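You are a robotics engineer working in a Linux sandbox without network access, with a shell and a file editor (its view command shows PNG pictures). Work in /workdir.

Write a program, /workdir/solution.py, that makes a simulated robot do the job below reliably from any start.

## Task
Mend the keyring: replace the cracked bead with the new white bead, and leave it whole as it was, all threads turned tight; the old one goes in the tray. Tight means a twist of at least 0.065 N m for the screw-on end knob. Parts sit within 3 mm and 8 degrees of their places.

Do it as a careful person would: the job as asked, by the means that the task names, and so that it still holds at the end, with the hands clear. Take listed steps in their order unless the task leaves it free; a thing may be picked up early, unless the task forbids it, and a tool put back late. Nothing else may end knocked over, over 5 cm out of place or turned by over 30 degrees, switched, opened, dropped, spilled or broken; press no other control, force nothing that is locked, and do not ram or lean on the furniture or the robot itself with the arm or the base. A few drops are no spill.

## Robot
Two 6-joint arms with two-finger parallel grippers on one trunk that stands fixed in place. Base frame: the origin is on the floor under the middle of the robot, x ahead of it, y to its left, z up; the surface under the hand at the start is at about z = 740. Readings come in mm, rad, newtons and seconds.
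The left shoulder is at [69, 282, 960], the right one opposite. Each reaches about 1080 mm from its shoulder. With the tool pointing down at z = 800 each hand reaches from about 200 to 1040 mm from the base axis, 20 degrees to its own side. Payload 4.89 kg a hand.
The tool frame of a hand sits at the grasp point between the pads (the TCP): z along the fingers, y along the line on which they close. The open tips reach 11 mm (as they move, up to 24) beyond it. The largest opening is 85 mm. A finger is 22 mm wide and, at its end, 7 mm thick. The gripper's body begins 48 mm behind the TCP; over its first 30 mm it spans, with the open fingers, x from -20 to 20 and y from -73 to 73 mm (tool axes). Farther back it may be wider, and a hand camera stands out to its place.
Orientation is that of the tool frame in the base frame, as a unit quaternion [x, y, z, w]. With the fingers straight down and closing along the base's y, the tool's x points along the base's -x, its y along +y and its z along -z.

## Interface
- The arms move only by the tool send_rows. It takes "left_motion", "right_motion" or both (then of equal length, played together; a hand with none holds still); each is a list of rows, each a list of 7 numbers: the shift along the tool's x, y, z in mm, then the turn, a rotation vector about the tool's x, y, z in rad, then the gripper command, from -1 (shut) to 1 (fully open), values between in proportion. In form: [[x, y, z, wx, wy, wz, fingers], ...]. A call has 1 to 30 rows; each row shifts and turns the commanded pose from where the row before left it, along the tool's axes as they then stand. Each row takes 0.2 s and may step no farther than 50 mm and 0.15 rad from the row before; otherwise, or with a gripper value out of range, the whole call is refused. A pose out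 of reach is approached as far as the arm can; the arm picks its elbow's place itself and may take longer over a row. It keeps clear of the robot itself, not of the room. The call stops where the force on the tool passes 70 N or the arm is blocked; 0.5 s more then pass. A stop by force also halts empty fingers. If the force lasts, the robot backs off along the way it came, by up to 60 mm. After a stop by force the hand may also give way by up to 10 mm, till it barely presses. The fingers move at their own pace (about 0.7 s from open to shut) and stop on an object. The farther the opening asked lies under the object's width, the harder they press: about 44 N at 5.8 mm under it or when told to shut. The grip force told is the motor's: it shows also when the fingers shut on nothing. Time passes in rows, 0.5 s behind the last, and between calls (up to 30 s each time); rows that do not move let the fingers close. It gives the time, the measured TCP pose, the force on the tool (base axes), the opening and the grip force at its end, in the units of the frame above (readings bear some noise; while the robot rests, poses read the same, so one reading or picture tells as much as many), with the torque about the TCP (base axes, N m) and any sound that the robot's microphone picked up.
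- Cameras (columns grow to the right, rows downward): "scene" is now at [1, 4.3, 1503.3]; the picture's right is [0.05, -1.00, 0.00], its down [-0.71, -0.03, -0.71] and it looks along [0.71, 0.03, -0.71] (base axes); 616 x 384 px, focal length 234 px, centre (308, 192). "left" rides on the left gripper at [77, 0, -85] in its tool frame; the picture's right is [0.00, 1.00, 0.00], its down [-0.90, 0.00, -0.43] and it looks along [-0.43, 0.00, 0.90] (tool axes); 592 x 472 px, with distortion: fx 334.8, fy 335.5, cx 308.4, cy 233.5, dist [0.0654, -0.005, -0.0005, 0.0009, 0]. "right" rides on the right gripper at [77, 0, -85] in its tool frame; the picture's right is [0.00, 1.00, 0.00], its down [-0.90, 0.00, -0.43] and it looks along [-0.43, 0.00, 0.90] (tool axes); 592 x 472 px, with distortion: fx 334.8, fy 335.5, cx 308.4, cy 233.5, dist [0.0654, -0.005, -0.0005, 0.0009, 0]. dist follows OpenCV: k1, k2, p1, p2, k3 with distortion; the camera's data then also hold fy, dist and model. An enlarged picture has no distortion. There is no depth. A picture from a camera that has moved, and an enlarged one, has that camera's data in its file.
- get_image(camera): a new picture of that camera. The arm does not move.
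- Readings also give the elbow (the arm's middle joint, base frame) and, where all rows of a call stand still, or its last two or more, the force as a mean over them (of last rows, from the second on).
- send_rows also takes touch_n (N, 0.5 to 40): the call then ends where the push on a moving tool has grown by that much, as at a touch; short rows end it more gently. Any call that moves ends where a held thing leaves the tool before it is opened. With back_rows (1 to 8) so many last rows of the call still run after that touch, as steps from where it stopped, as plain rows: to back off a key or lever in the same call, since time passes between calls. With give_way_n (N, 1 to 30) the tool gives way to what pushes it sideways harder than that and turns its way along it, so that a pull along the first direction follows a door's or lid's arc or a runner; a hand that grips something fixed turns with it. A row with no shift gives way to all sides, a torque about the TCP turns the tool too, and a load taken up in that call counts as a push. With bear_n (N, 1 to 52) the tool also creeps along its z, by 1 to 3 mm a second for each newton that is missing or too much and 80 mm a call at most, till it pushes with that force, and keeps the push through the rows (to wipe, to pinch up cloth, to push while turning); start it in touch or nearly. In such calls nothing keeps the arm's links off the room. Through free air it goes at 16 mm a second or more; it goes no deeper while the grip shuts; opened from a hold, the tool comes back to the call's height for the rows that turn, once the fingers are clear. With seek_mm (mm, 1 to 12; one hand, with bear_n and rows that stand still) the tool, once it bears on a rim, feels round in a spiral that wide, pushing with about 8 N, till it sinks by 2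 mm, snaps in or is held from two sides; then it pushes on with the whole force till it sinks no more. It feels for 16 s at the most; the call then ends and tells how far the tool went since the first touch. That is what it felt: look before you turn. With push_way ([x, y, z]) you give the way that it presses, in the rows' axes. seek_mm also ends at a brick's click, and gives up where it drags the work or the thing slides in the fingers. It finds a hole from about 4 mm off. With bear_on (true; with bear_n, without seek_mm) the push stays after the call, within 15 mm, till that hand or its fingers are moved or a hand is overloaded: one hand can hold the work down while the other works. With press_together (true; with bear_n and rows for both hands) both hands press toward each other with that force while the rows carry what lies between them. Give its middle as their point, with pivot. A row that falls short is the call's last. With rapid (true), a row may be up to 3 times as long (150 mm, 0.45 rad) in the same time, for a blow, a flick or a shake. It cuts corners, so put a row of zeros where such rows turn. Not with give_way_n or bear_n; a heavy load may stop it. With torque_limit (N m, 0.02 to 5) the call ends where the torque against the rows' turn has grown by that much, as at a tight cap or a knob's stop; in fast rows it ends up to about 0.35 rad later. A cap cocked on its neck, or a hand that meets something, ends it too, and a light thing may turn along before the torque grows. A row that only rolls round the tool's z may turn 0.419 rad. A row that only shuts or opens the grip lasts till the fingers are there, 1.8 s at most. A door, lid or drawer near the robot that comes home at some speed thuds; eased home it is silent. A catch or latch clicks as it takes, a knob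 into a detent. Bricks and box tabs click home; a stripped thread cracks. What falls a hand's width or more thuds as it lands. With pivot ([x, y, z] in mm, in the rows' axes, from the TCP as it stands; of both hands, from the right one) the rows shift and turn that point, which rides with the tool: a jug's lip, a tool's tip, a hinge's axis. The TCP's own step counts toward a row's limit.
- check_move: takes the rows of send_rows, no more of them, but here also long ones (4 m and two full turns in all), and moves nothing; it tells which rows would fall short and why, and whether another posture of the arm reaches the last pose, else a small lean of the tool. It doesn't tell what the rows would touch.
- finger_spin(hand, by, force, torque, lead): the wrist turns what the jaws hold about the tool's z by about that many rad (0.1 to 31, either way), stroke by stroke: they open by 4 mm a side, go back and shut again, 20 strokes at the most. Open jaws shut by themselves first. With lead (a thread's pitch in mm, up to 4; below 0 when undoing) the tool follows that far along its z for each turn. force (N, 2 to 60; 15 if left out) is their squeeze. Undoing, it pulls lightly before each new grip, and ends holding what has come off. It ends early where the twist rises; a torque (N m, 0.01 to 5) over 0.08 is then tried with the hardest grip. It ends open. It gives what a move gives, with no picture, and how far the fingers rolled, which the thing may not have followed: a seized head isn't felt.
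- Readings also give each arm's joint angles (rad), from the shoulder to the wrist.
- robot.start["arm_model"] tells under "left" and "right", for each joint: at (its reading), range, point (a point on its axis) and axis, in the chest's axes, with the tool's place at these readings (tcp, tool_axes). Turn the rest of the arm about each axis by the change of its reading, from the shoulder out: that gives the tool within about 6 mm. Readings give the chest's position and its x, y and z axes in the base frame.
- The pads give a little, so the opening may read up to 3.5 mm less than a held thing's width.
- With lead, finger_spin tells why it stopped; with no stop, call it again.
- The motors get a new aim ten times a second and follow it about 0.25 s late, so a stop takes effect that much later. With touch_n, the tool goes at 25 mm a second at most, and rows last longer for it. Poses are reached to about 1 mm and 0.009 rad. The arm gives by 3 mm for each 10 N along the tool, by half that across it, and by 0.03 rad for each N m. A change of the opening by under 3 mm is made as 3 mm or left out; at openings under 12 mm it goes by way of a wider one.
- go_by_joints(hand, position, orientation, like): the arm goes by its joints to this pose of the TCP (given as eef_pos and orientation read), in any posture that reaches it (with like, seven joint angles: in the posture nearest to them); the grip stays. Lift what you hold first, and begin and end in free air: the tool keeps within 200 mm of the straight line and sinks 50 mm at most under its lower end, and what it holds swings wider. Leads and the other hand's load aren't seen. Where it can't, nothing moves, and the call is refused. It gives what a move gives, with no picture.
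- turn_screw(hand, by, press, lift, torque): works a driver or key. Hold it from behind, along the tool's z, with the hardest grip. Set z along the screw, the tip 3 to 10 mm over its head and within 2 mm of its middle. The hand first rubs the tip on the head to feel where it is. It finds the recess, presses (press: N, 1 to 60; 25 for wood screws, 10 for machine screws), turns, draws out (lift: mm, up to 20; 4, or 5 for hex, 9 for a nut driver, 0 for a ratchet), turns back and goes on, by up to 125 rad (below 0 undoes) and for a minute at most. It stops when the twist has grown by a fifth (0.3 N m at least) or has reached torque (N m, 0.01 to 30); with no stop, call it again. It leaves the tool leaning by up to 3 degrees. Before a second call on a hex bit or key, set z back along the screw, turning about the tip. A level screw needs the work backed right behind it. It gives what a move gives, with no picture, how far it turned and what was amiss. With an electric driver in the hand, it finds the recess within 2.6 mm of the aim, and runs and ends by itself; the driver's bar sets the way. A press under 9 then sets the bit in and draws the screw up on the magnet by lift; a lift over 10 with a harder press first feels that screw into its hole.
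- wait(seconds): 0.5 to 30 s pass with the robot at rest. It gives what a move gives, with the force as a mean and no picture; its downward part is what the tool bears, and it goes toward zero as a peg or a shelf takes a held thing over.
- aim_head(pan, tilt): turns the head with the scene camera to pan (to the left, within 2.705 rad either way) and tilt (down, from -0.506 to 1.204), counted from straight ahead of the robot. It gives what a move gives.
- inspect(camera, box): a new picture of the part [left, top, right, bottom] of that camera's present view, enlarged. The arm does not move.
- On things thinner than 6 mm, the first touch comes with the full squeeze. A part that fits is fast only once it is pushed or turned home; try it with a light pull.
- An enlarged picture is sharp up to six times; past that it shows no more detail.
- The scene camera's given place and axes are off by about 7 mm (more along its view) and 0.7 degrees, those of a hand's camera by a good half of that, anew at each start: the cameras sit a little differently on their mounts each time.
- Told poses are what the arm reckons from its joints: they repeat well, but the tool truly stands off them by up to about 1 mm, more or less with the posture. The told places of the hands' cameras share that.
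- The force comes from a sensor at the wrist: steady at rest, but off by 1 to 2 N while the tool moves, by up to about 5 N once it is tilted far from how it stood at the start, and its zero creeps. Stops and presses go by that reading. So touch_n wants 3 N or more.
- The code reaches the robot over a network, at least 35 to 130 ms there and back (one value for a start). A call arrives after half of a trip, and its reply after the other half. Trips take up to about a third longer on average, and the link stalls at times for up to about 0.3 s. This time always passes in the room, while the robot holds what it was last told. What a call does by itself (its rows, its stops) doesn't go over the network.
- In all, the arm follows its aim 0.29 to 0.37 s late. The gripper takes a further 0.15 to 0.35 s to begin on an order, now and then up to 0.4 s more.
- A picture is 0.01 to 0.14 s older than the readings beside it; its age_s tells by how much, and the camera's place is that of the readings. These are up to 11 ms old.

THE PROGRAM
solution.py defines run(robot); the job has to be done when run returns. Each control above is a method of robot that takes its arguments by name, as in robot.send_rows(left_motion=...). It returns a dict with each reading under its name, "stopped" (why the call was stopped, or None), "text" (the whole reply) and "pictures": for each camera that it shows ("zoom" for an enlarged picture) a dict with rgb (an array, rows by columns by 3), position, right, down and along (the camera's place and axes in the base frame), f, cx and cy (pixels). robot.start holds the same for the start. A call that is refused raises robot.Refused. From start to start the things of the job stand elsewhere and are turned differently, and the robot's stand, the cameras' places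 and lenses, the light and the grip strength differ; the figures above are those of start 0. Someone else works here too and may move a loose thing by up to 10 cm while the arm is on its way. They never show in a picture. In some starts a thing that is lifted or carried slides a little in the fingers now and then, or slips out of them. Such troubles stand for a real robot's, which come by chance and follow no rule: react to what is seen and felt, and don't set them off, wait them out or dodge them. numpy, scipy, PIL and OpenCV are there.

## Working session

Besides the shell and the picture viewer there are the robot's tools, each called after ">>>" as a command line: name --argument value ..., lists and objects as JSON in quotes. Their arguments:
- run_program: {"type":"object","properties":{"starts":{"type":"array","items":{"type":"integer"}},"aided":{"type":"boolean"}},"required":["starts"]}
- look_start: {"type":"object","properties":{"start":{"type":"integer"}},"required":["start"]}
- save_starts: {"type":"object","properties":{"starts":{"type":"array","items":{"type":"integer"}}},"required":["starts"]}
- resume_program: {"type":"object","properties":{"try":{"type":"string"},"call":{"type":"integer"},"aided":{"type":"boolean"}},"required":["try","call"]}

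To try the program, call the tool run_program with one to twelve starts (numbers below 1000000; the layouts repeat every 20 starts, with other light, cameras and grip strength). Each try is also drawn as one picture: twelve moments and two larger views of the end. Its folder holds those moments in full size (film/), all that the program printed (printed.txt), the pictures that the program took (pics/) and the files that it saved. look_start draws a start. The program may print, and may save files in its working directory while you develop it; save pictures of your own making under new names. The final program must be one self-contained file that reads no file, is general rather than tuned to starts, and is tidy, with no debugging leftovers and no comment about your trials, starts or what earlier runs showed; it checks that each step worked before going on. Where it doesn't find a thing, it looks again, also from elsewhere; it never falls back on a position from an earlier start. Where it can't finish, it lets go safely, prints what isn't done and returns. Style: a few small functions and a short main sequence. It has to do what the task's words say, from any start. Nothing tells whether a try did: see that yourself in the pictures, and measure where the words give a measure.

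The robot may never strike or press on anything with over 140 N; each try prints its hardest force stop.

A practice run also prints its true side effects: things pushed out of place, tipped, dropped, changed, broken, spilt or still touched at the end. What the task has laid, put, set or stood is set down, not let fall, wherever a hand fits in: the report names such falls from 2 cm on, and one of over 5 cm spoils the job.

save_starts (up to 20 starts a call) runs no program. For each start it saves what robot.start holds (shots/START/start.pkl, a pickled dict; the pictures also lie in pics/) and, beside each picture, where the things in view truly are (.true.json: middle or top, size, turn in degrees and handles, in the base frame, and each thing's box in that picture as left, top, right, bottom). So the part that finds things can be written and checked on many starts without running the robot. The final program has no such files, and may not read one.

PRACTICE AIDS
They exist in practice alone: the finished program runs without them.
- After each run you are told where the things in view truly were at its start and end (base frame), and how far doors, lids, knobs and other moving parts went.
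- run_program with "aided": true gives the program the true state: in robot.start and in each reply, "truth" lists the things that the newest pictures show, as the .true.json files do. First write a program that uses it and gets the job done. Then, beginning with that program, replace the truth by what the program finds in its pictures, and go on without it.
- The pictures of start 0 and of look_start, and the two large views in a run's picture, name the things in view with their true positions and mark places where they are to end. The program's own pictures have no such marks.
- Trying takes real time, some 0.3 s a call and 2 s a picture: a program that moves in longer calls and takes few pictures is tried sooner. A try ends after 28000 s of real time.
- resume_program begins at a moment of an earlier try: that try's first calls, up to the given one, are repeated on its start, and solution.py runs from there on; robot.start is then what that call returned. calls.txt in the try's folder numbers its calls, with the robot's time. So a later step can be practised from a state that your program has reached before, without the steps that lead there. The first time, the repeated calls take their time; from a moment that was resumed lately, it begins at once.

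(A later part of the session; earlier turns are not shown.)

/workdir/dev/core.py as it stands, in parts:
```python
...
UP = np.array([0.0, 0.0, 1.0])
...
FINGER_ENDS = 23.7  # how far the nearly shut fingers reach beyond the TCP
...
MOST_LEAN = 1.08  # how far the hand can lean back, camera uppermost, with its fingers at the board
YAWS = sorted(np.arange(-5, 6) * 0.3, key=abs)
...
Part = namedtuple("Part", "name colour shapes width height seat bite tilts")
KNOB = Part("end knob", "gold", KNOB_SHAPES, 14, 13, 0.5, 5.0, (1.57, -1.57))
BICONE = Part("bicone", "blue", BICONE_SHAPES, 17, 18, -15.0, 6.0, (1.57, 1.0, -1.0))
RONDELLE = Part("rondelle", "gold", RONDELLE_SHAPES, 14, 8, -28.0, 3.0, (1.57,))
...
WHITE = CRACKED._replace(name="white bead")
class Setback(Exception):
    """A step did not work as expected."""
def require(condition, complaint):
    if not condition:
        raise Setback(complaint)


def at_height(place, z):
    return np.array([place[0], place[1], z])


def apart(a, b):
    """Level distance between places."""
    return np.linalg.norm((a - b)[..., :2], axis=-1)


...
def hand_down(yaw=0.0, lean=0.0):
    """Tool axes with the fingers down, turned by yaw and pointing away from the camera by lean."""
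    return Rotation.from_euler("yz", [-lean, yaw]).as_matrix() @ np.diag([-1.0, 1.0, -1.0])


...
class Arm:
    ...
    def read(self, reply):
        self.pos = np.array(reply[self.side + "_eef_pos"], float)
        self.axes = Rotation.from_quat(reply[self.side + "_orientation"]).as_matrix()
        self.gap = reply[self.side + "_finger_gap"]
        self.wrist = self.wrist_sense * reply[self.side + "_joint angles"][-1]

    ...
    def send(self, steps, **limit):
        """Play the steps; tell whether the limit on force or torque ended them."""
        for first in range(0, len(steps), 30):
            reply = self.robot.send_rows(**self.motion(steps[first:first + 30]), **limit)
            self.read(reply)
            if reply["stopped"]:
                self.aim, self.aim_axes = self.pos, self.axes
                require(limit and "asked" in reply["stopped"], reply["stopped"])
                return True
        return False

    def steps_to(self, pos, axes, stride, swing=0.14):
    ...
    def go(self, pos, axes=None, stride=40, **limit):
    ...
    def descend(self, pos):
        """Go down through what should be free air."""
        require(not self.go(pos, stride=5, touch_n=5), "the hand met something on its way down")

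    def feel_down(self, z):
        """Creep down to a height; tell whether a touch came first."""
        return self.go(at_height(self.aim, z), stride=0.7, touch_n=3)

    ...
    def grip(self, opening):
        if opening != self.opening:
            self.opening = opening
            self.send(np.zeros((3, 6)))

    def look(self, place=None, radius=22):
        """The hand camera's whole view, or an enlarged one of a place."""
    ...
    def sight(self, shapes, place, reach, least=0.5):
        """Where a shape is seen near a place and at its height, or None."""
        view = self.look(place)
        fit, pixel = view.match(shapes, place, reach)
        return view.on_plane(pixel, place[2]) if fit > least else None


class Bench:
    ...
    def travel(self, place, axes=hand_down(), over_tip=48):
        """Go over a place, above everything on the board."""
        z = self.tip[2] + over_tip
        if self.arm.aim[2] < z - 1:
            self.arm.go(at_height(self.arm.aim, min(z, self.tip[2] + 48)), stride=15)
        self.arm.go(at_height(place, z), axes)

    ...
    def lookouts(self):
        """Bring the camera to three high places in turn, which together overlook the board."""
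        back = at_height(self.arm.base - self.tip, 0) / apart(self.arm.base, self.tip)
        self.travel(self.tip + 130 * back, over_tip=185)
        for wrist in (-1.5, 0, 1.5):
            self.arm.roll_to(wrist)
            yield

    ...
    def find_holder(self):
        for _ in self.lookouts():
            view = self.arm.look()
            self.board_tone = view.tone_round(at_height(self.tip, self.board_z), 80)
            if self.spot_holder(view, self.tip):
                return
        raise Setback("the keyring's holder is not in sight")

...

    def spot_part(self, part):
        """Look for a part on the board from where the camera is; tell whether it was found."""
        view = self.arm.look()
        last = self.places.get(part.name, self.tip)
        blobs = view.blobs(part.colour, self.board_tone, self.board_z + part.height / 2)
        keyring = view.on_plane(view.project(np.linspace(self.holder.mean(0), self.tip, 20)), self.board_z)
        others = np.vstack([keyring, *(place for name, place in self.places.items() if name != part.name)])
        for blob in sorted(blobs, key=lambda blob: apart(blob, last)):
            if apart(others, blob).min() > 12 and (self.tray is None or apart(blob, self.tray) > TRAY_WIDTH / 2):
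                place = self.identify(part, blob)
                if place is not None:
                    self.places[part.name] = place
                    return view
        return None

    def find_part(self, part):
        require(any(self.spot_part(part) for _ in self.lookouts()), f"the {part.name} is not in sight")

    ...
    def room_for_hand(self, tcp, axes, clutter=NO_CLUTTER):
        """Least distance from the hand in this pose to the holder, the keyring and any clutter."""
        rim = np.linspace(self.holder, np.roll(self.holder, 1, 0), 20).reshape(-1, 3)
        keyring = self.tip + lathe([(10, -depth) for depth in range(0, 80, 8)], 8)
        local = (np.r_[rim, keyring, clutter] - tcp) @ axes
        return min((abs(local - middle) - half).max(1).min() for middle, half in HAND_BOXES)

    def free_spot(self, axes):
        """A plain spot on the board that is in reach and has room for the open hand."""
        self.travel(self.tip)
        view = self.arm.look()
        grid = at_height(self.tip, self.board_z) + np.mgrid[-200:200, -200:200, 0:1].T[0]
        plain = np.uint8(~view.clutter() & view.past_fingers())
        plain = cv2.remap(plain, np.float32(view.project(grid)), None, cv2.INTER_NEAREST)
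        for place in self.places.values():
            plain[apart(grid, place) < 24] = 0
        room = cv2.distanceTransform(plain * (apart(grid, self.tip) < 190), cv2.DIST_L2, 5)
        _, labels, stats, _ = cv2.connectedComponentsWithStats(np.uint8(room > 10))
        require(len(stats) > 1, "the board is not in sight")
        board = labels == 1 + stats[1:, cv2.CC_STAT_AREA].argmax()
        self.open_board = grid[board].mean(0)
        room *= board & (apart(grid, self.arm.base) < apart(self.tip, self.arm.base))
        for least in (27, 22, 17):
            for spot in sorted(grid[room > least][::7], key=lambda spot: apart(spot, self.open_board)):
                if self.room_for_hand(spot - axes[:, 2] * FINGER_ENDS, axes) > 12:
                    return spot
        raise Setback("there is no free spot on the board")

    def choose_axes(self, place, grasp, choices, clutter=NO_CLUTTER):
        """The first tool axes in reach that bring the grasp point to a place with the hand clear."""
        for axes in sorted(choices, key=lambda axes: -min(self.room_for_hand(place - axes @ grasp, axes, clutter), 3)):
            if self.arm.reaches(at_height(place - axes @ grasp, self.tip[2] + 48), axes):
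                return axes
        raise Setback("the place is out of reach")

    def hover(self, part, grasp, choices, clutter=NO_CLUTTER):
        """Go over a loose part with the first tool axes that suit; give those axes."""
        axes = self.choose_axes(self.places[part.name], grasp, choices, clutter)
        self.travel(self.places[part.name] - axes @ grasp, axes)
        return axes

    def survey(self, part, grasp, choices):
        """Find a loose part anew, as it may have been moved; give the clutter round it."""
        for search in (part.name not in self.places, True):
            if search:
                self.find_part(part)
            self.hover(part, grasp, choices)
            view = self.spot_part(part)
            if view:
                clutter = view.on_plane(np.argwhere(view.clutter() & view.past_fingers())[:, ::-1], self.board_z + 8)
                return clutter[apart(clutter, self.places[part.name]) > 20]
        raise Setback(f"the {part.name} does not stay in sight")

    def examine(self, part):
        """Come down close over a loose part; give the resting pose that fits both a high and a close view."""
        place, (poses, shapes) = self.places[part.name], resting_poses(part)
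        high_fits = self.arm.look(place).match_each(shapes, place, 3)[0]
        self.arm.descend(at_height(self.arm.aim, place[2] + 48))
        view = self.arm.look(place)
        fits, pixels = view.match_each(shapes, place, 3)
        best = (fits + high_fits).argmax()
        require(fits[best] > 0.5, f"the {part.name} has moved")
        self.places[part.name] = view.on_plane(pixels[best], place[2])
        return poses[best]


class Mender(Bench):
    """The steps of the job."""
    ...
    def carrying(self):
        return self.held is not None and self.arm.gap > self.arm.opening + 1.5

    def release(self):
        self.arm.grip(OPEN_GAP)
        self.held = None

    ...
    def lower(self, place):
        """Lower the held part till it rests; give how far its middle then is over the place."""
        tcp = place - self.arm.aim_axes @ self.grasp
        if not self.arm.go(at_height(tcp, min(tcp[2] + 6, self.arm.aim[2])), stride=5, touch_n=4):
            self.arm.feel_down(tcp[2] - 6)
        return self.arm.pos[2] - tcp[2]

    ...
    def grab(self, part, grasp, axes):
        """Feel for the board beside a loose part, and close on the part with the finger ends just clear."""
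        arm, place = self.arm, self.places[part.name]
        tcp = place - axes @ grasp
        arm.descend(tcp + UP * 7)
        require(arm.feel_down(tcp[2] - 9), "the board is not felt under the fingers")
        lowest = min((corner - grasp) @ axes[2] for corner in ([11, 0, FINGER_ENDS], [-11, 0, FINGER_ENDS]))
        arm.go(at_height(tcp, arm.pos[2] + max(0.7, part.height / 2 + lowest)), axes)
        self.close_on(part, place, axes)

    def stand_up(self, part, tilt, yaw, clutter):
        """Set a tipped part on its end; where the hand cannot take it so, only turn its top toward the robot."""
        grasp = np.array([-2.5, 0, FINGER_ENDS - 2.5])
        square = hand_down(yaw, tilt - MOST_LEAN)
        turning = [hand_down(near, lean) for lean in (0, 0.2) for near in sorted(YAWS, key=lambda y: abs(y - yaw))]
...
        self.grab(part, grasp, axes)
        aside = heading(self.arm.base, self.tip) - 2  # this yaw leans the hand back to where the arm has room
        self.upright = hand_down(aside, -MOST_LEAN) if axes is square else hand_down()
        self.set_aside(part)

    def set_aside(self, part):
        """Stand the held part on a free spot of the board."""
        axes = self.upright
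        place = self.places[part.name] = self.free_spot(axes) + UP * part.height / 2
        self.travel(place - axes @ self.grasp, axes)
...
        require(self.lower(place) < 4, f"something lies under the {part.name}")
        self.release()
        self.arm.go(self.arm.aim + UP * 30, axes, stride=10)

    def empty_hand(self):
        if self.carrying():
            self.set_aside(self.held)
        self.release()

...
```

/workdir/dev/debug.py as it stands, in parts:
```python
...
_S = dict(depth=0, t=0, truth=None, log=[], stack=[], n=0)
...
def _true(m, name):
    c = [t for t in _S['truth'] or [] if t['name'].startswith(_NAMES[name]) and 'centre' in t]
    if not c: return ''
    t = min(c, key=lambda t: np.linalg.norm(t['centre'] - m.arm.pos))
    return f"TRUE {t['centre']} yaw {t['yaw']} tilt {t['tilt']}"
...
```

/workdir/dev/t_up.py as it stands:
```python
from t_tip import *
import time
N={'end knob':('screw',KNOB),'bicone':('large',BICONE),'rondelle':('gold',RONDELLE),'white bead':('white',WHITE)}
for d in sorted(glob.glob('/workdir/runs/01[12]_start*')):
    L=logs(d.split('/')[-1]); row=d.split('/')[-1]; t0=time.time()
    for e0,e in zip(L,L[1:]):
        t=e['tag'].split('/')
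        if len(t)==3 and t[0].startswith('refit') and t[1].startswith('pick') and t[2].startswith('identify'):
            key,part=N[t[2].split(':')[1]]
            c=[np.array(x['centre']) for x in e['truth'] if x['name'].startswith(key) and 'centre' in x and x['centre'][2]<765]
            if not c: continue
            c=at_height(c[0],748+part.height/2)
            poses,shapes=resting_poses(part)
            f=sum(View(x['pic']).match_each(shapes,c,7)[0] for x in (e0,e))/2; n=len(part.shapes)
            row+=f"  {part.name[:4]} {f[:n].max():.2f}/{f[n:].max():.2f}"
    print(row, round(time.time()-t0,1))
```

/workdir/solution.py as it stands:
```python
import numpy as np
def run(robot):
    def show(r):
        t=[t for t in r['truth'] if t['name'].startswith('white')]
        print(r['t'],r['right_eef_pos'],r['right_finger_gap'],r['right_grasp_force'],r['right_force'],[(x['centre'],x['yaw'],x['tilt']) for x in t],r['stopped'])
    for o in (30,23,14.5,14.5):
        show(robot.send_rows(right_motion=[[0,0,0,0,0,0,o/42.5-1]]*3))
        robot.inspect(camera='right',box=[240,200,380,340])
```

```bash
cd /workdir && python - <<'EOF'
s=open('dev/core.py').read()
def rep(a,b,n=1):
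    global s
    assert s.count(a)==n,(s.count(a),a)
    s=s.replace(a,b)
rep("5.0, (1.57, -1.57))","5.0, (1.57, -1.57, 3.14))")
rep('''    def spot_part(self, part):
        """Look for a part on the board from where the camera is; tell whether it was found."""
        view = self.arm.look()
''','''    def other_places(self, part):
        return [place for name, place in self.places.items() if name != part.name]

    def spot_part(self, part, view, *guesses):
        """Look for a part at the guesses and at the blobs in a view; tell whether it was found."""
''')
rep('''        others = np.vstack([keyring, *(place for name, place in self.places.items() if name != part.name)])
        for blob in sorted(blobs, key=lambda blob: apart(blob, last)):
''','''        others = np.vstack([keyring, *self.other_places(part)])
        for blob in sorted([*guesses, *blobs], key=lambda blob: apart(blob, last)):
''')
rep('''                    return view
        return None
''','''                    return True
        return False
''')
rep('''require(any(self.spot_part(part) for _ in self.lookouts()), f"the {part.name} is not in sight")''',
'''found = any(self.spot_part(part, self.arm.look()) for _ in self.lookouts())
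        require(found, f"the {part.name} is not in sight")''')
rep('''            view = self.spot_part(part)
            if view:
''','''            view = self.arm.look()
            if self.spot_part(part, view, self.places[part.name]):
''')
rep('''    def free_spot(self, axes):''','''    def free_spot(self, part, axes):''')
rep('''        for place in self.places.values():
''','''        for place in self.other_places(part):
''')
rep('''        for least in (27, 22, 17):
            for spot in sorted(grid[room > least][::7], key=lambda spot: apart(spot, self.open_board)):
                if self.room_for_hand(spot - axes[:, 2] * FINGER_ENDS, axes) > 12:
                    return spot
''','''        cost = apart(grid, self.open_board) - 8 * np.minimum(room, 27)
        for spot in grid[room > 15][cost[room > 15].argsort()][::7]:
            if all(self.room_for_hand(spot - a[:, 2] * FINGER_ENDS, a) > 12 for a in (axes, hand_down())):
                return spot
''')
rep('''        """Least distance from the hand in this pose to the holder, the keyring and any clutter."""''',
'''        """Least distance from the hand in this pose to the holder, the keyring, the leaflet's side and clutter."""''')
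rep('''        local = (np.r_[rim, keyring, clutter] - tcp) @ axes''','''        fence = at_height(self.tip, self.board_z) + np.mgrid[-250:250:20, 140:200:20, 0:120:20].reshape(3, -1).T
        local = (np.r_[rim, keyring, fence, clutter] - tcp) @ axes''')
rep('''        best = (fits + high_fits).argmax()
''','''        best = (fits + high_fits - [0.1 * (tilt > 0) for tilt, _ in poses]).argmax()
''')
rep('''        arm.descend(tcp + UP * 7)
        require(arm.feel_down(tcp[2] - 9), "the board is not felt under the fingers")
        lowest = min((corner - grasp) @ axes[2] for corner in ([11, 0, FINGER_ENDS], [-11, 0, FINGER_ENDS]))
        arm.go(at_height(tcp, arm.pos[2] + max(0.7, part.height / 2 + lowest)), axes)
''','''        touch_z = self.board_z + abs(axes[2]) @ [11, 0, FINGER_ENDS]
        arm.descend(at_height(tcp, touch_z + 6))
        require(arm.feel_down(touch_z - 7), "the board is not felt under the fingers")
        arm.go(at_height(tcp, arm.pos[2] + max(0.7, tcp[2] - touch_z)), axes)
''')
a=s.index('    def stand_up(self'); b=s.index('    def empty_hand(self')
s=s[:a]+'''    def stand_up(self, part, tilt, yaw, clutter):
        """Set a tipped part on its end; where the hand cannot take it so, only turn its top toward the robot."""
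        grasp = np.array([-2.5, 0, FINGER_ENDS - 3])
        most = 0.5 if part is BICONE else 0.2  # parts with broad ends drop the rest of the way by themselves
        square = hand_down(yaw, min(tilt - MOST_LEAN, most))
        turning = [hand_down(near, lean) for lean in (0, 0.2) for near in sorted(YAWS, key=lambda y: abs(y - yaw))]
        axes = self.hover(part, grasp, [square, *turning] if abs(yaw) < 1.8 else turning, clutter)
        self.grab(part, grasp, axes)
        leaning_back = [hand_down(aside, -MOST_LEAN) for aside in np.linspace(-1.5, -3, 6)]
        self.set_aside(part, leaning_back if axes is square else [hand_down()])
        self.travel(self.tip)

    def set_aside(self, part, choices=()):
        """Set the held part on a free spot of the board, as it stood unless other tool axes are given."""
        place = self.free_spot(part, hand_down() if choices else self.upright) + UP * part.height / 2
        axes = self.choose_axes(place, self.grasp, choices or [self.upright])
        self.places[part.name] = place
        self.travel(place - axes @ self.grasp, axes)
        require(self.carrying(), f"the {part.name} slipped from the fingers")
        require(self.lower(place) < 7, f"something lies under the {part.name}")
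        self.release()
        self.arm.go(self.arm.aim + UP * 30, axes, stride=10)

'''+s[b:]
open('dev/core.py','w').write(s)
EOF
cat > dev/inject.py <<'EOF'


# ---------------- fault injection: topple parked parts, let parts slip ----------------
def _topple(m, part, tilt, rng):
    grasp = np.array([-2.5 * (part is not RONDELLE), 0, FINGER_ENDS - 3])
    top = [hand_down(y) for y in YAWS]
    clutter = m.survey(part, grasp, top); m.hover(part, grasp, top, clutter); m.examine(part)
    lean = min(tilt - MOST_LEAN, 0.5 if part is BICONE else 0.1 if part is RONDELLE else 0.2)
    axes = m.hover(part, grasp, [hand_down(y + 0.39, lean) for y in (0, -0.785, .785, -1.57)], clutter)
    m.grab(part, grasp, axes)
    m.set_aside(part, [hand_down(aside, -MOST_LEAN) for aside in np.linspace(-1.5, -3, 6)])
    a = m.arm.aim_axes; yaw = np.arctan2(-a[0, 1], a[1, 1]) + np.pi
    m.travel(m.tip)
    clutter = m.survey(part, grasp, top)
    axes = m.hover(part, grasp, [hand_down(yaw)], clutter); m.grab(part, grasp, axes)
    m.upright = hand_down(rng.choice([-1, 1]) * rng.uniform(0, 2.4)); m.set_aside(part)
    m.travel(m.tip)
def _rng(m):
    if 'rng' not in _S: _S['rng'] = np.random.default_rng(int(abs(m.arms[0].home.sum() * 10 + m.arms[0].camera.f * 10)))
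    return _S['rng']
_discard = Mender.discard
def _inject(m, part):
    _discard(m, part)
    if TOPPLE and not hasattr(m, 'injected'):
        m.injected = True; rng = _rng(m)
        for part, tilt in ((BICONE, rng.choice([1.0, 1.57])), ((KNOB, WHITE, RONDELLE)[rng.integers(3)], 1.57)):
            try: _topple(m, part, tilt, rng); print('The topple', part.name, tilt)
            except Setback as e: print('The topple failed', e); m.empty_hand()
Mender.discard = _inject
def _slip(m, part):
    if _rng(m).random() < SLIP and _S.setdefault('slips', 0) < 3:
        _S['slips'] += 1; opening = m.arm.opening
        m.arm.go(at_height(m.arm.aim + _rng(m).normal(0, 1.5, 3), min(m.arm.aim[2] + 38, m.tip[2] + 48)))
        m.arm.opening = 30; m.arm.send([[*_rng(m).normal(0, 4, 2), 0, 0, _rng(m).uniform(-.14, .14), 0]] * 4); m.arm.grip(opening)
        m.arm.aim, m.arm.aim_axes = m.arm.pos, m.arm.axes
        print('The slip', part.name, m.arm.pos, _true(m, part.name))
        raise Setback('injected')
_take, _thread = Mender.take, Mender.thread
Mender.take = lambda m, part: (_take(m, part), _slip(m, part))
Mender.thread = lambda m, part: (_slip(m, part), _thread(m, part))
EOF
(cat dev/core.py dev/debug.py dev/inject.py; echo "TOPPLE, SLIP = True, 0") > solution.py && python -c "import solution" && python dev/t_up.py | cut -c1-120 | head -8
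```

```text
011_start0  whit 0.83/0.43  rond 0.88/0.56  bico 0.77/0.61  end  0.85/0.71 1.3
011_start1  whit 0.00/0.00  whit 0.75/0.41  rond 0.86/0.56  bico 0.72/0.55  end  0.82/0.75 1.4
011_start3  whit 0.82/0.43  rond 0.86/0.56  bico 0.76/0.60  end  0.77/0.66 1.2
011_start6 0.0
012_start12  whit 0.85/0.44  rond 0.88/0.53  bico 0.70/0.55  end  0.84/0.72 1.2
012_start13  whit 0.78/0.41  rond 0.86/0.58  bico 0.62/0.52  end  0.82/0.78 1.2
012_start14  whit 0.81/0.42  rond 0.87/0.55  bico 0.73/0.59  end  0.83/0.79 1.1
012_start15 0.0
```

>>> run_program --starts '[20,24,33,35,41,46]' --aided true

```text
start 20: the program ran to its end; ended at 941 s after 538 calls; force stops 0; side effects: none; picture: runs/018_start20/film.png
truly, at the start (base frame, mm): keyring bar middle [752.0, 2.0, 805.0], turned 0.0 degrees; large blue bicone middle [752.0, 2.0, 792.0], turned 0.0 degrees; gold rondelle middle [752.0, 2.0, 805.0], turned 0.0 degrees; white bead middle [647.0, -73.0, 756.0], turned -19.0 degrees; gold rondelle middle [752.0, 2.0, 830.0], turned 0.0 degrees; large blue bicone middle [752.0, 2.0, 843.0], turned 0.0 degrees; screw-on end knob middle [752.0, 2.0, 858.0], turned 0.0 degrees; cracked bead middle [752.0, 2.0, 817.0], turned 0.0 degrees; tray top [902.0, -3.0, 752.0], turned 0.0 degrees; green bead middle [602.0, -58.0, 756.0], turned 0.0 degrees; yellow bead middle [577.0, -3.0, 756.0], turned 0.0 degrees; keyring leaflet middle [698.0, 271.0, 873.0], turned 1.0 degrees; mending board middle [752.0, -38.0, 747.0], turned 0.0 degrees; slotted keyring holder middle [752.0, 2.0, 764.0], turned 0.0 degrees
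truly, at the end (base frame, mm): keyring bar middle [752.0, 2.0, 805.0], turned 0.0 degrees; large blue bicone middle [751.0, 3.0, 792.0], turned 0.0 degrees; gold rondelle middle [751.0, 3.0, 805.0], turned 0.0 degrees; white bead middle [752.0, 3.0, 817.0], turned -23.0 degrees; gold rondelle middle [751.0, 2.0, 830.0], turned 3.0 degrees; large blue bicone middle [751.0, 2.0, 843.0], turned 68.0 degrees; screw-on end knob middle [752.0, 2.0, 858.0], turned -163.0 degrees; cracked bead middle [900.0, -2.0, 760.0], turned 39.0 degrees; tray top [902.0, -3.0, 752.0], turned 0.0 degrees; green bead middle [602.0, -58.0, 756.0], turned 0.0 degrees; yellow bead middle [577.0, -3.0, 756.0], turned 0.0 degrees; slotted keyring holder middle [752.0, 2.0, 764.0], turned 0.0 degrees; mending board middle [752.0, -38.0, 747.0], turned 0.0 degrees; tray middle [902.0, -3.0, 758.0], turned 0.0 degrees; keyring leaflet middle [698.0, 271.0, 873.0], turned 1.0 degrees
The topple bicone 1.0
The topple failed the end knob is not between the fingers
Trying again: the end knob is not between the fingers.
The keyring is mended and the cracked bead is in the tray.

start 24: the program ran to its end; ended at 769 s after 472 calls; force stops 0; side effects: none; picture: runs/018_start24/film.png
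truly, at the start (base frame, mm): keyring bar middle [802.0, 52.0, 805.0], turned 0.0 degrees; large blue bicone middle [802.0, 52.0, 792.0], turned 0.0 degrees; gold rondelle middle [802.0, 52.0, 805.0], turned 0.0 degrees; white bead middle [703.0, -52.0, 756.0], turned -115.0 degrees; gold rondelle middle [802.0, 52.0, 830.0], turned 0.0 degrees; large blue bicone middle [802.0, 52.0, 843.0], turned 0.0 degrees; cracked bead middle [802.0, 52.0, 817.0], turned 0.0 degrees; tray top [952.0, 47.0, 752.0], turned 0.0 degrees; keyring leaflet middle [750.0, 287.0, 873.0], turned -3.0 degrees; green bead middle [652.0, -8.0, 756.0], turned 0.0 degrees; yellow bead middle [627.0, 47.0, 756.0], turned 0.0 degrees; slotted keyring holder middle [802.0, 52.0, 764.0], turned 0.0 degrees; mending board middle [802.0, 12.0, 747.0], turned 0.0 degrees
truly, at the end (base frame, mm): keyring bar middle [801.0, 52.0, 805.0], turned 0.0 degrees; large blue bicone middle [801.0, 52.0, 792.0], turned 0.0 degrees; gold rondelle middle [801.0, 52.0, 805.0], turned 0.0 degrees; white bead middle [800.0, 51.0, 817.0], turned -113.0 degrees; gold rondelle middle [800.0, 52.0, 830.0], turned -3.0 degrees; large blue bicone middle [800.0, 52.0, 843.0], turned 65.0 degrees; screw-on end knob middle [801.0, 52.0, 858.0], turned 134.0 degrees; cracked bead middle [954.0, 49.0, 760.0], turned 41.0 degrees; tray top [952.0, 47.0, 752.0], turned 0.0 degrees; green bead middle [652.0, -8.0, 756.0], turned 0.0 degrees; yellow bead middle [627.0, 47.0, 756.0], turned 0.0 degrees; slotted keyring holder middle [802.0, 52.0, 764.0], turned 0.0 degrees; mending board middle [802.0, 12.0, 747.0], turned 0.0 degrees; keyring leaflet middle [750.0, 287.0, 873.0], turned -3.0 degrees; tray middle [952.0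, 47.0, 758.0], turned 0.0 degrees
The topple bicone 1.57
The topple failed something lies under the rondelle
The keyring is mended and the cracked bead is in the tray.

start 33: the program ran to its end; ended at 871 s after 537 calls; force stops 0; side effects: none; picture: runs/018_start33/film.png
truly, at the start (base frame, mm): keyring bar middle [752.0, 2.0, 805.0], turned 0.0 degrees; large blue bicone middle [752.0, 2.0, 792.0], turned 0.0 degrees; gold rondelle middle [752.0, 2.0, 805.0], turned 0.0 degrees; white bead middle [644.0, -22.0, 756.0], turned -143.0 degrees; cracked bead middle [752.0, 2.0, 817.0], turned 0.0 degrees; tray top [902.0, -3.0, 752.0], turned 0.0 degrees; keyring leaflet middle [795.0, 235.0, 873.0], turned 1.0 degrees; green bead middle [602.0, -58.0, 756.0], turned 0.0 degrees; yellow bead middle [577.0, -3.0, 756.0], turned 0.0 degrees; slotted keyring holder middle [752.0, 2.0, 764.0], turned 0.0 degrees; mending board middle [752.0, -38.0, 747.0], turned 0.0 degrees
truly, at the end (base frame, mm): keyring bar middle [751.0, 2.0, 805.0], turned 1.0 degrees; large blue bicone middle [751.0, 2.0, 792.0], turned 1.0 degrees; gold rondelle middle [751.0, 3.0, 805.0], turned 1.0 degrees; white bead middle [751.0, 2.0, 817.0], turned -143.0 degrees; gold rondelle middle [751.0, 2.0, 830.0], turned 35.0 degrees; large blue bicone middle [751.0, 2.0, 843.0], turned 3.0 degrees; screw-on end knob middle [727.0, -99.0, 755.0], turned 30.0 degrees; cracked bead middle [901.0, -5.0, 760.0], turned 17.0 degrees; tray top [902.0, -3.0, 752.0], turned 0.0 degrees; green bead middle [602.0, -58.0, 756.0], turned 0.0 degrees; yellow bead middle [577.0, -3.0, 756.0], turned 0.0 degrees; slotted keyring holder middle [752.0, 2.0, 764.0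], turned 0.0 degrees; mending board middle [752.0, -38.0, 747.0], turned 0.0 degrees; tray middle [902.0, -3.0, 758.0], turned 0.0 degrees; keyring leaflet middle [795.0, 235.0, 873.0], turned 1.0 degrees
The topple failed the bicone has moved
The topple end knob 1.57
Trying again: the end knob is not between the fingers.
Trying again: the end knob is not between the fingers.
Trying again: the end knob is not between the fingers.
Trying again: the end knob is not between the fingers.
The job stops, as the end knob is not between the fingers. Not done: put on the end knob, tighten the end knob.

start 35: the program ran to its end; ended at 893 s after 523 calls; force stops 0; side effects: none; picture: runs/018_start35/film.png
truly, at the start (base frame, mm): keyring bar middle [752.0, 2.0, 805.0], turned 0.0 degrees; large blue bicone middle [752.0, 2.0, 792.0], turned 0.0 degrees; gold rondelle middle [752.0, 2.0, 805.0], turned 0.0 degrees; white bead middle [627.0, -3.0, 756.0], turned 0.0 degrees; gold rondelle middle [752.0, 2.0, 830.0], turned 0.0 degrees; large blue bicone middle [752.0, 2.0, 843.0], turned 0.0 degrees; screw-on end knob middle [752.0, 2.0, 858.0], turned 0.0 degrees; cracked bead middle [752.0, 2.0, 817.0], turned 0.0 degrees; tray top [902.0, -3.0, 752.0], turned 0.0 degrees; green bead middle [602.0, -58.0, 756.0], turned 0.0 degrees; keyring leaflet middle [735.0, 266.0, 873.0], turned -3.0 degrees; mending board middle [752.0, -38.0, 747.0], turned 0.0 degrees; slotted keyring holder middle [752.0, 2.0, 764.0], turned 0.0 degrees; yellow bead middle [577.0, -3.0, 756.0], turned 0.0 degrees; tray middle [902.0, -3.0, 758.0], turned 0.0 degrees
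truly, at the end (base frame, mm): keyring bar middle [752.0, 2.0, 805.0], turned 1.0 degrees; large blue bicone middle [752.0, 3.0, 792.0], turned 1.0 degrees; gold rondelle middle [752.0, 3.0, 805.0], turned 1.0 degrees; white bead middle [752.0, 3.0, 817.0], turned 0.0 degrees; gold rondelle middle [752.0, 2.0, 830.0], turned 1.0 degrees; large blue bicone middle [752.0, 3.0, 843.0], turned 68.0 degrees; screw-on end knob middle [699.0, -116.0, 755.0], turned -41.0 degrees; cracked bead middle [900.0, -5.0, 760.0], turned 39.0 degrees; tray top [902.0, -3.0, 752.0], turned 0.0 degrees; green bead middle [602.0, -58.0, 756.0], turned 0.0 degrees; yellow bead middle [577.0, -3.0, 756.0], turned 0.0 degrees; slotted keyring holder middle [752.0, 2.0, 764.0], turned 0.0 degrees; mending board middle [752.0, -38.0, 747.0], turned 0.0 degrees; tray middle [902.0, -3.0, 758.0], turned 0.0 degrees; keyring leaflet middle [735.0, 266.0, 873.0], turned -3.0 degrees
The topple bicone 1.57
The topple end knob 1.57
Trying again: the end knob is not between the fingers.
Trying again: the end knob is not between the fingers.
Trying again: the end knob is not between the fingers.
Trying again: the end knob is not between the fingers.
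The job stops, as the end knob is not between the fingers. Not done: put on the end knob, tighten the end knob.

start 41: the program ran to its end; ended at 680 s after 439 calls; force stops 0; side effects: none; picture: runs/018_start41/film.png
truly, at the start (base frame, mm): keyring bar middle [802.0, 52.0, 805.0], turned 0.0 degrees; large blue bicone middle [802.0, 52.0, 792.0], turned 0.0 degrees; gold rondelle middle [802.0, 52.0, 805.0], turned 0.0 degrees; white bead middle [710.0, 4.0, 756.0], turned 135.0 degrees; gold rondelle middle [802.0, 52.0, 830.0], turned 0.0 degrees; large blue bicone middle [802.0, 52.0, 843.0], turned 0.0 degrees; screw-on end knob middle [802.0, 52.0, 858.0], turned 0.0 degrees; cracked bead middle [802.0, 52.0, 817.0], turned 0.0 degrees; tray top [952.0, 47.0, 752.0], turned 0.0 degrees; keyring leaflet middle [827.0, 298.0, 873.0], turned 4.0 degrees; green bead middle [652.0, -8.0, 756.0], turned 0.0 degrees; yellow bead middle [627.0, 47.0, 756.0], turned 0.0 degrees; slotted keyring holder middle [802.0, 52.0, 764.0], turned 0.0 degrees; mending board middle [802.0, 12.0, 747.0], turned 0.0 degrees
truly, at the end (base frame, mm): keyring bar middle [801.0, 52.0, 805.0], turned 2.0 degrees; large blue bicone middle [801.0, 52.0, 792.0], turned 2.0 degrees; gold rondelle middle [801.0, 52.0, 805.0], turned 1.0 degrees; white bead middle [800.0, 52.0, 817.0], turned 123.0 degrees; gold rondelle middle [800.0, 52.0, 830.0], turned 2.0 degrees; large blue bicone middle [800.0, 52.0, 843.0], turned 158.0 degrees; screw-on end knob middle [801.0, 52.0, 858.0], turned 121.0 degrees; cracked bead middle [953.0, 48.0, 760.0], turned 38.0 degrees; tray top [952.0, 47.0, 752.0], turned 0.0 degrees; green bead middle [652.0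, -8.0, 756.0], turned 0.0 degrees; yellow bead middle [627.0, 47.0, 756.0], turned 0.0 degrees; slotted keyring holder middle [802.0, 52.0, 764.0], turned 0.0 degrees; mending board middle [802.0, 12.0, 747.0], turned 0.0 degrees; tray middle [952.0, 47.0, 758.0], turned 0.0 degrees; keyring leaflet middle [827.0, 298.0, 873.0], turned 4.0 degrees
The call 205 stopped in row 5 (right hand): the held thing left the tool; the commanded pose is now the measured one []
The topple failed stopped in row 5 (right hand): the held thing left the tool; the commanded pose is now the measured one
The topple failed the white bead has moved
The keyring is mended and the cracked bead is in the tray.

start 46: the program ran to its end; ended at 1276 s after 754 calls; force stops 0; side effects: none; picture: runs/018_start46/film.png
truly, at the start (base frame, mm): keyring bar middle [852.0, 52.0, 805.0], turned 0.0 degrees; large blue bicone middle [852.0, 52.0, 792.0], turned 0.0 degrees; gold rondelle middle [852.0, 52.0, 805.0], turned 0.0 degrees; white bead middle [743.0, -26.0, 756.0], turned -47.0 degrees; gold rondelle middle [852.0, 52.0, 830.0], turned 0.0 degrees; large blue bicone middle [852.0, 52.0, 843.0], turned 0.0 degrees; screw-on end knob middle [852.0, 52.0, 858.0], turned 0.0 degrees; cracked bead middle [852.0, 52.0, 817.0], turned 0.0 degrees; tray top [1002.0, 47.0, 752.0], turned 0.0 degrees; keyring leaflet middle [892.0, 288.0, 873.0], turned 5.0 degrees; green bead middle [702.0, -8.0, 756.0], turned 0.0 degrees; yellow bead middle [677.0, 47.0, 756.0], turned 0.0 degrees; mending board middle [852.0, 12.0, 747.0], turned 0.0 degrees
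truly, at the end (base frame, mm): keyring bar middle [851.0, 52.0, 805.0], turned -1.0 degrees; large blue bicone middle [851.0, 52.0, 792.0], turned -1.0 degrees; gold rondelle middle [851.0, 52.0, 805.0], turned -1.0 degrees; white bead middle [851.0, 51.0, 817.0], turned -61.0 degrees; gold rondelle middle [851.0, 52.0, 830.0], turned 28.0 degrees; large blue bicone middle [851.0, 52.0, 843.0], turned -56.0 degrees; screw-on end knob middle [851.0, 52.0, 858.0], turned -177.0 degrees; cracked bead middle [1008.0, 47.0, 760.0], turned 31.0 degrees; tray top [1002.0, 47.0, 752.0], turned 0.0 degrees; yellow bead middle [677.0, 47.0, 756.0], turned 0.0 degrees; slotted keyring holder middle [852.0, 52.0, 764.0], turned 0.0 degrees; green bead middle [702.0, -8.0, 756.0], turned 0.0 degrees; keyring leaflet middle [892.0, 288.0, 873.0], turned 5.0 degrees; mending board middle [852.0, 12.0, 747.0], turned 0.0 degrees; tray middle [1002.0, 47.0, 758.0], turned 0.0 degrees
The call 273 stopped in row 6 (left hand): the held thing left the tool; the commanded pose is now the measured one ['heard: thud'
The topple failed stopped in row 6 (left hand): the held thing left the tool; the commanded pose is now the measured one
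The topple end knob 1.57
Trying again: the end knob does not stand up.
The keyring is mended and the cracked bead is in the tray.
```

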